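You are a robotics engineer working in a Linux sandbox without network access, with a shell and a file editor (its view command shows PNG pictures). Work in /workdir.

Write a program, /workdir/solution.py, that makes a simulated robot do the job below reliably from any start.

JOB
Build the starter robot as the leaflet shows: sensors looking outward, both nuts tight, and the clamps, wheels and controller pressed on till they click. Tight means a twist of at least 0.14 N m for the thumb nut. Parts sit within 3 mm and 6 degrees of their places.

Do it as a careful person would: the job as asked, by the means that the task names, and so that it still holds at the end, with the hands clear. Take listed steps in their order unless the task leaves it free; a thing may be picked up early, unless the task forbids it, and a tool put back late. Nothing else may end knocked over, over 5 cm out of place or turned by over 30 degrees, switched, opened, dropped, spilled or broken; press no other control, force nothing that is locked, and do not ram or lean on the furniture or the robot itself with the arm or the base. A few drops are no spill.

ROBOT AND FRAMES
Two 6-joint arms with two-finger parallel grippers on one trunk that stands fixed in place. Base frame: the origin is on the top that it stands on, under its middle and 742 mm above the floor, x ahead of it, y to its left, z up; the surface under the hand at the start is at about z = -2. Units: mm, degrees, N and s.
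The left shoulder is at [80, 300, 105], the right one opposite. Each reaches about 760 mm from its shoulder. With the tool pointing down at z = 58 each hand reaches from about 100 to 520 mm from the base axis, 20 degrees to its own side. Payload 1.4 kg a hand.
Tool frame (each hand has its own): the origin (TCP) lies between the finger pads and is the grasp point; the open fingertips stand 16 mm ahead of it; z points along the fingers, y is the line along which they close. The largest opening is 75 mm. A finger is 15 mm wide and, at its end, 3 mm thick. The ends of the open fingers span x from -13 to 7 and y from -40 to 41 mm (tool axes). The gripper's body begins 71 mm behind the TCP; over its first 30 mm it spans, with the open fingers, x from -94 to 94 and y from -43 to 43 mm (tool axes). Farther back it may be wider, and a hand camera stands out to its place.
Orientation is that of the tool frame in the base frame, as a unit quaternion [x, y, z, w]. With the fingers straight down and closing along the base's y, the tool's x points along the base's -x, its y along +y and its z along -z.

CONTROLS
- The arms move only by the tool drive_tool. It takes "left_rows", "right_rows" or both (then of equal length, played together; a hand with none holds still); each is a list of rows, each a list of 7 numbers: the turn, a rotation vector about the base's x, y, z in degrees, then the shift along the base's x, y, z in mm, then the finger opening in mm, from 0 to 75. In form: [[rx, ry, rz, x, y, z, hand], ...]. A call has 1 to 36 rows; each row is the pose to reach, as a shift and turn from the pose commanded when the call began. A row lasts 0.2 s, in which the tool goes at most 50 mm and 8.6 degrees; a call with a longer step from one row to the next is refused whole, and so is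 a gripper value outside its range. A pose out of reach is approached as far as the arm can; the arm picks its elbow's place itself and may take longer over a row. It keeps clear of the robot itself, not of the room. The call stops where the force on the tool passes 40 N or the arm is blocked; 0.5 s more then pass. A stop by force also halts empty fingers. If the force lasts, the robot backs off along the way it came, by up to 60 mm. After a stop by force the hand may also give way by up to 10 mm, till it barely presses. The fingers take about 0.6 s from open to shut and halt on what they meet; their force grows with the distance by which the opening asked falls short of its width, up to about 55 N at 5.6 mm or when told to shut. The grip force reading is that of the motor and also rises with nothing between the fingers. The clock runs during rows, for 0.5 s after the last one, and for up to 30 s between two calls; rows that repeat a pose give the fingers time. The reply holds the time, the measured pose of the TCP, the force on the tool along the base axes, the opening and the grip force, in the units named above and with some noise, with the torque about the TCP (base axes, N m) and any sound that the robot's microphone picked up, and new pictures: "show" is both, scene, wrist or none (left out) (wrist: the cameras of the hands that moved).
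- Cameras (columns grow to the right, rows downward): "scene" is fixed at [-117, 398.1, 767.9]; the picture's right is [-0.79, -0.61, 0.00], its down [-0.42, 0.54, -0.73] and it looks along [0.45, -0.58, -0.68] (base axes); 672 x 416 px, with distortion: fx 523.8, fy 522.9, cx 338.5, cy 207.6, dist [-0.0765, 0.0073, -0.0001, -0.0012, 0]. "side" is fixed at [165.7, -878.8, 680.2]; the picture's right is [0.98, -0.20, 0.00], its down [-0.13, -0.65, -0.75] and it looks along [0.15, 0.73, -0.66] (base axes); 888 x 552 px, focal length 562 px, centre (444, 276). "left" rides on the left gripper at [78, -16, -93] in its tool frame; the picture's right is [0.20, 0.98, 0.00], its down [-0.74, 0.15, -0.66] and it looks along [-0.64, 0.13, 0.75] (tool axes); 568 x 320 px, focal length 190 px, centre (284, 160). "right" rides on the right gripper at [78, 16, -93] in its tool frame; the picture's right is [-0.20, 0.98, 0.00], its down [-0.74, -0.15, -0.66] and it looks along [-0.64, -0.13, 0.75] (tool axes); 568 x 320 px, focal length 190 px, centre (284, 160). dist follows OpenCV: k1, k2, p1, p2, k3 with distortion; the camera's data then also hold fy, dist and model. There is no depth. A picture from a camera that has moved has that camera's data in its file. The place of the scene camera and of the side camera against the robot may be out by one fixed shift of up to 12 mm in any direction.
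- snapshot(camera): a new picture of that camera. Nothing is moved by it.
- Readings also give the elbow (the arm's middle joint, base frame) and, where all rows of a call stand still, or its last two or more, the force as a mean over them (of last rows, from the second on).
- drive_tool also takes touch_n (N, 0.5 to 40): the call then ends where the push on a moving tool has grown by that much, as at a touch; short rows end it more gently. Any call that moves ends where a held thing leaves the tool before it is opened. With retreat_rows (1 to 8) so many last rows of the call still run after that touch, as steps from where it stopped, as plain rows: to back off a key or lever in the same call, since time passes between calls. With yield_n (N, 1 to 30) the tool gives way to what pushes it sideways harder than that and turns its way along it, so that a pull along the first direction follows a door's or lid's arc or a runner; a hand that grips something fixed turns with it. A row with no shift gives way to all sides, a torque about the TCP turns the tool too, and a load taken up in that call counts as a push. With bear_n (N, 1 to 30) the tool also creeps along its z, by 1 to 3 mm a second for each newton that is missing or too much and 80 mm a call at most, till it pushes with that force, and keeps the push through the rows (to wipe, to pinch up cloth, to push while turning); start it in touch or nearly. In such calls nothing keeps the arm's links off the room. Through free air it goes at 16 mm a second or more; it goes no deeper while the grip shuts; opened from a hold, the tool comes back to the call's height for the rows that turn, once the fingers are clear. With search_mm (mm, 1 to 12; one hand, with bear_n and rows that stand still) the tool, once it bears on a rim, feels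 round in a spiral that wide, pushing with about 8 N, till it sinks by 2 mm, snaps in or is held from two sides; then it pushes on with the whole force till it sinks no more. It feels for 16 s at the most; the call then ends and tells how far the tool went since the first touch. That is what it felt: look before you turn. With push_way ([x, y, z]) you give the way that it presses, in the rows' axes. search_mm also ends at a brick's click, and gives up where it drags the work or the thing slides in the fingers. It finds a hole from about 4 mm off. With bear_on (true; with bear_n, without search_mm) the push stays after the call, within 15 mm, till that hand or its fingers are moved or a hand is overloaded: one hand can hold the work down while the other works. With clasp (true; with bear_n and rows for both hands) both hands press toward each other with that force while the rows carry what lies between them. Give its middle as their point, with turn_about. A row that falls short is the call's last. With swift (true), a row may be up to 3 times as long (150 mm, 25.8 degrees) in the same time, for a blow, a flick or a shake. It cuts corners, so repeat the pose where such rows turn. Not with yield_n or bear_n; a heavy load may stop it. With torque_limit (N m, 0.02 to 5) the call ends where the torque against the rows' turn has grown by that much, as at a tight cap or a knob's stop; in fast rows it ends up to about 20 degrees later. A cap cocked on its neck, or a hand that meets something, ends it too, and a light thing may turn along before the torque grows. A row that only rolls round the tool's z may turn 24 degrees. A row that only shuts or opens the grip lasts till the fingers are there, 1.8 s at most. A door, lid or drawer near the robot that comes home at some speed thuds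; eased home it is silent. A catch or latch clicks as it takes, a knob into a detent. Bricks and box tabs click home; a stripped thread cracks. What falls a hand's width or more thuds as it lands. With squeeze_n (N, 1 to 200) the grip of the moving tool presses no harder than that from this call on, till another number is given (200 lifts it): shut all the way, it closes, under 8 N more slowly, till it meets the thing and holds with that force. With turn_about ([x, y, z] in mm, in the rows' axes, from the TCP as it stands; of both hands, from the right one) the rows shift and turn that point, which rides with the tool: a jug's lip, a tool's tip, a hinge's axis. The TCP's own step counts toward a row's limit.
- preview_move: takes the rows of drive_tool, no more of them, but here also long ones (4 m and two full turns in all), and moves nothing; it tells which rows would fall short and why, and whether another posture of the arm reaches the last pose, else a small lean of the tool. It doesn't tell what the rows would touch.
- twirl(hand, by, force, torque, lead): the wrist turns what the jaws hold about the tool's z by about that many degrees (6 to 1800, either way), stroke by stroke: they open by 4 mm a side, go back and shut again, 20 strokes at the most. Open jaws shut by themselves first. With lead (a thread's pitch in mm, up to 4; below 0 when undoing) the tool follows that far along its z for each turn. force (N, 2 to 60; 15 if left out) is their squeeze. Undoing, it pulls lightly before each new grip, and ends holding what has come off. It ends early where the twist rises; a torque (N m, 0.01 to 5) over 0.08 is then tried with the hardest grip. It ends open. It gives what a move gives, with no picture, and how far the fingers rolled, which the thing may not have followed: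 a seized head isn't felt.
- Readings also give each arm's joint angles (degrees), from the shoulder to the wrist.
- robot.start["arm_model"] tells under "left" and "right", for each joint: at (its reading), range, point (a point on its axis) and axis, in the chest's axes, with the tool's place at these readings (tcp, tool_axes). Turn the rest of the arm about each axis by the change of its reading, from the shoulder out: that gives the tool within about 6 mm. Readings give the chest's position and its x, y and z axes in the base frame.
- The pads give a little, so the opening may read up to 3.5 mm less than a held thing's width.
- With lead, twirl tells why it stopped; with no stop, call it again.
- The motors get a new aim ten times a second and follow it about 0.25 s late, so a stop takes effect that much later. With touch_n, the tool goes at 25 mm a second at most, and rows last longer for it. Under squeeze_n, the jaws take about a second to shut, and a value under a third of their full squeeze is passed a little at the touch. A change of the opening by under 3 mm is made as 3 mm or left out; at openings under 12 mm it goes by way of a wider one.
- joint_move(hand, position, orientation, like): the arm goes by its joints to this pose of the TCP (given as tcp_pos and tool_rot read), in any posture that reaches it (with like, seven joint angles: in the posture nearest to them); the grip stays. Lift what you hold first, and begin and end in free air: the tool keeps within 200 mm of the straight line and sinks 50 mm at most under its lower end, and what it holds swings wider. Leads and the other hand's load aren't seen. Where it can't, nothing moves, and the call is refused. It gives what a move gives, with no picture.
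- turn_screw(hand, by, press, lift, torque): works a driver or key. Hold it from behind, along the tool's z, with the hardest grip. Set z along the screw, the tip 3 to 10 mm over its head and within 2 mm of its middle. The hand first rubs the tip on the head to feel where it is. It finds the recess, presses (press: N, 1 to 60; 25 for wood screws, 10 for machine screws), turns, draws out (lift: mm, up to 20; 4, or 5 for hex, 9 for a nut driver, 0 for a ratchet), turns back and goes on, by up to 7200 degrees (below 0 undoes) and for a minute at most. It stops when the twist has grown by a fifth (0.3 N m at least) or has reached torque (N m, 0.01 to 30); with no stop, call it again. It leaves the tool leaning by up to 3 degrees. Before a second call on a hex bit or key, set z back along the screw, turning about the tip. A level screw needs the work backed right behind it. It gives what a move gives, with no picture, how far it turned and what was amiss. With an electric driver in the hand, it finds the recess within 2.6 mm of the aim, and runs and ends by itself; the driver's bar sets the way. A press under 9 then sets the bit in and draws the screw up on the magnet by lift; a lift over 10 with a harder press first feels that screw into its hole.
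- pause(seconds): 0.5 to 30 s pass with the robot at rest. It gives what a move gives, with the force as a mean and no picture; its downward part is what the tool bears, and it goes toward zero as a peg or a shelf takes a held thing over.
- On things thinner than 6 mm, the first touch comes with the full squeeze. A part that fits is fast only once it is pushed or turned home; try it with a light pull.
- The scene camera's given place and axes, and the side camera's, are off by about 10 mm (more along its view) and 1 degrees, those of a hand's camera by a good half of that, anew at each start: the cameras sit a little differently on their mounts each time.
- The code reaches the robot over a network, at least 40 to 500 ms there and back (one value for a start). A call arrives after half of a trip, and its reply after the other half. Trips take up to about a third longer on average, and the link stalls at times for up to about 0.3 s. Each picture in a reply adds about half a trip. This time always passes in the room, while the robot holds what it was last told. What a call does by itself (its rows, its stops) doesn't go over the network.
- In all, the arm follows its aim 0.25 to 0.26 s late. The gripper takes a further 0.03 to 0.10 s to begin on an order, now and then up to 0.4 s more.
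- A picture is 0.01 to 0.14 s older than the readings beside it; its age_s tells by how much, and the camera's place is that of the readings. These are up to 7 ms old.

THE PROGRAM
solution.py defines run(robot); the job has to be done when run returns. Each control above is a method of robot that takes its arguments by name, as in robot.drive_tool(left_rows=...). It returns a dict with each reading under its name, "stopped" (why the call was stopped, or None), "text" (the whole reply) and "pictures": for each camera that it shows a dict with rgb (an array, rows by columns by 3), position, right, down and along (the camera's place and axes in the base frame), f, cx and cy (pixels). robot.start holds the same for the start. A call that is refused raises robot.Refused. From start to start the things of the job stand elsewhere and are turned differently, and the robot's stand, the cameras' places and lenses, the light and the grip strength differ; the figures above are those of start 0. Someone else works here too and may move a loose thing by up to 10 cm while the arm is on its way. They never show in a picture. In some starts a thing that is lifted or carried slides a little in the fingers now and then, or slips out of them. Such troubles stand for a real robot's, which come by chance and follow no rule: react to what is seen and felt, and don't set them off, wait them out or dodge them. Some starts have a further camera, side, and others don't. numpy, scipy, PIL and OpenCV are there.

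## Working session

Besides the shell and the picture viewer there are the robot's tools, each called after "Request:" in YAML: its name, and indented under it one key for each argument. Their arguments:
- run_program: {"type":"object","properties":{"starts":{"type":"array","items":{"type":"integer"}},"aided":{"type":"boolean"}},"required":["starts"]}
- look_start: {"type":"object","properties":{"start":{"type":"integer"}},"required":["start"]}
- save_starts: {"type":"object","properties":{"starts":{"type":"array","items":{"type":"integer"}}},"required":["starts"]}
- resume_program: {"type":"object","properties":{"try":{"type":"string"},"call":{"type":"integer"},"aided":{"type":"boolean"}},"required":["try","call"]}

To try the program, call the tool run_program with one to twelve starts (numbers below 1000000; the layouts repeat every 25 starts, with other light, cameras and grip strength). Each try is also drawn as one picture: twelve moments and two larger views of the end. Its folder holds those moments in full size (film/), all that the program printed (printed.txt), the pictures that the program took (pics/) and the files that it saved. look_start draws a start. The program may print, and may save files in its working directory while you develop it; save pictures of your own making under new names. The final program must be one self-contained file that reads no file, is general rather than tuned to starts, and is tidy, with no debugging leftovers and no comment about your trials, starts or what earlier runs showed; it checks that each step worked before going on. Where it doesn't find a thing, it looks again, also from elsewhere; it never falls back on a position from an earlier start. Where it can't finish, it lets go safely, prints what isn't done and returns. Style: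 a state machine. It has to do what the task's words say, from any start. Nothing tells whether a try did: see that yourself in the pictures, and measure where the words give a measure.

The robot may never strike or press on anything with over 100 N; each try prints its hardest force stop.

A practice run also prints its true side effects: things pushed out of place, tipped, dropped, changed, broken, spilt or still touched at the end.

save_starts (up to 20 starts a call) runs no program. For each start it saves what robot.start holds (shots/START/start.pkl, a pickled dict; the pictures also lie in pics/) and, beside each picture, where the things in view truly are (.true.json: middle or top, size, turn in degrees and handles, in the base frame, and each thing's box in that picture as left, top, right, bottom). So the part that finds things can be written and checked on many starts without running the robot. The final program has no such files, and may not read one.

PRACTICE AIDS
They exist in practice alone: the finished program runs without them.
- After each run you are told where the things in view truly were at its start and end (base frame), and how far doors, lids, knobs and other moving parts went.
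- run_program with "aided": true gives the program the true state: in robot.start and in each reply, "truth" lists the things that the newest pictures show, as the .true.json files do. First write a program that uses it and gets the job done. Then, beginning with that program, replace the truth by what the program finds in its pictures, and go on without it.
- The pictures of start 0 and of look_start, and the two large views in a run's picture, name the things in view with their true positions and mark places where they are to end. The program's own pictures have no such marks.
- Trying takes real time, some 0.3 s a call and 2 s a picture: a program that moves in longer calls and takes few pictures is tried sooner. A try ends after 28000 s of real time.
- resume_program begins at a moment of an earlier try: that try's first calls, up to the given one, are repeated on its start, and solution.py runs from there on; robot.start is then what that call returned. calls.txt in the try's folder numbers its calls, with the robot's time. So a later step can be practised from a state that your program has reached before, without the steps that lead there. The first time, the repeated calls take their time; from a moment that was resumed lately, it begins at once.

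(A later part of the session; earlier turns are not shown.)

View /tmp/a.png

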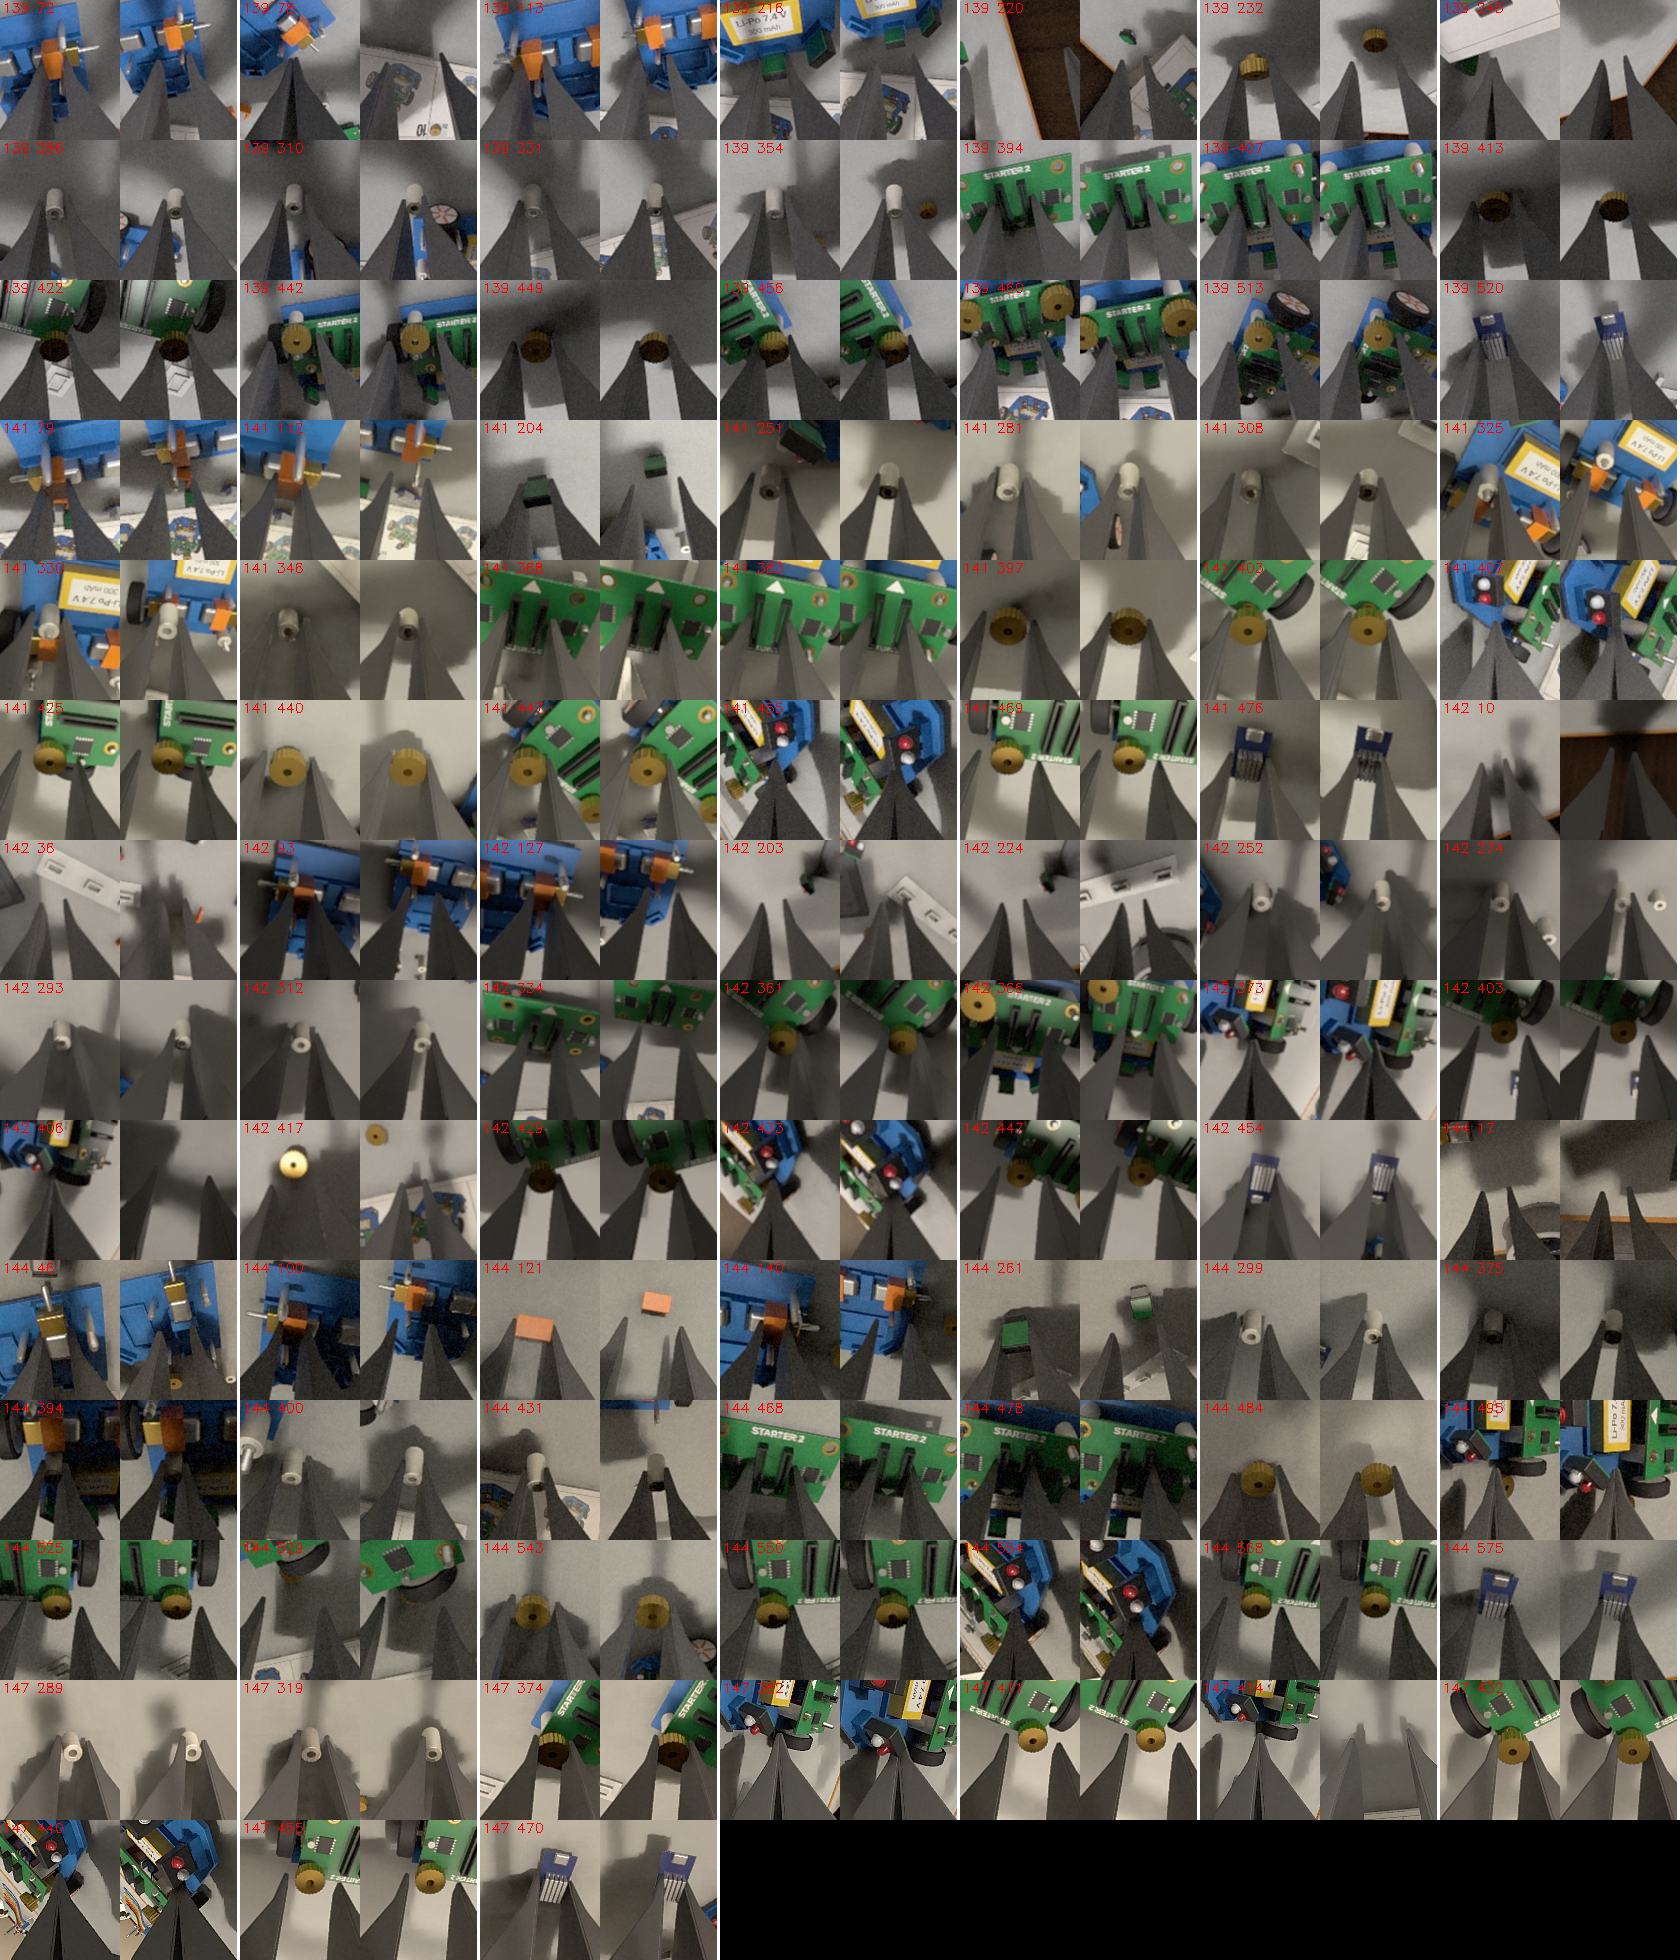

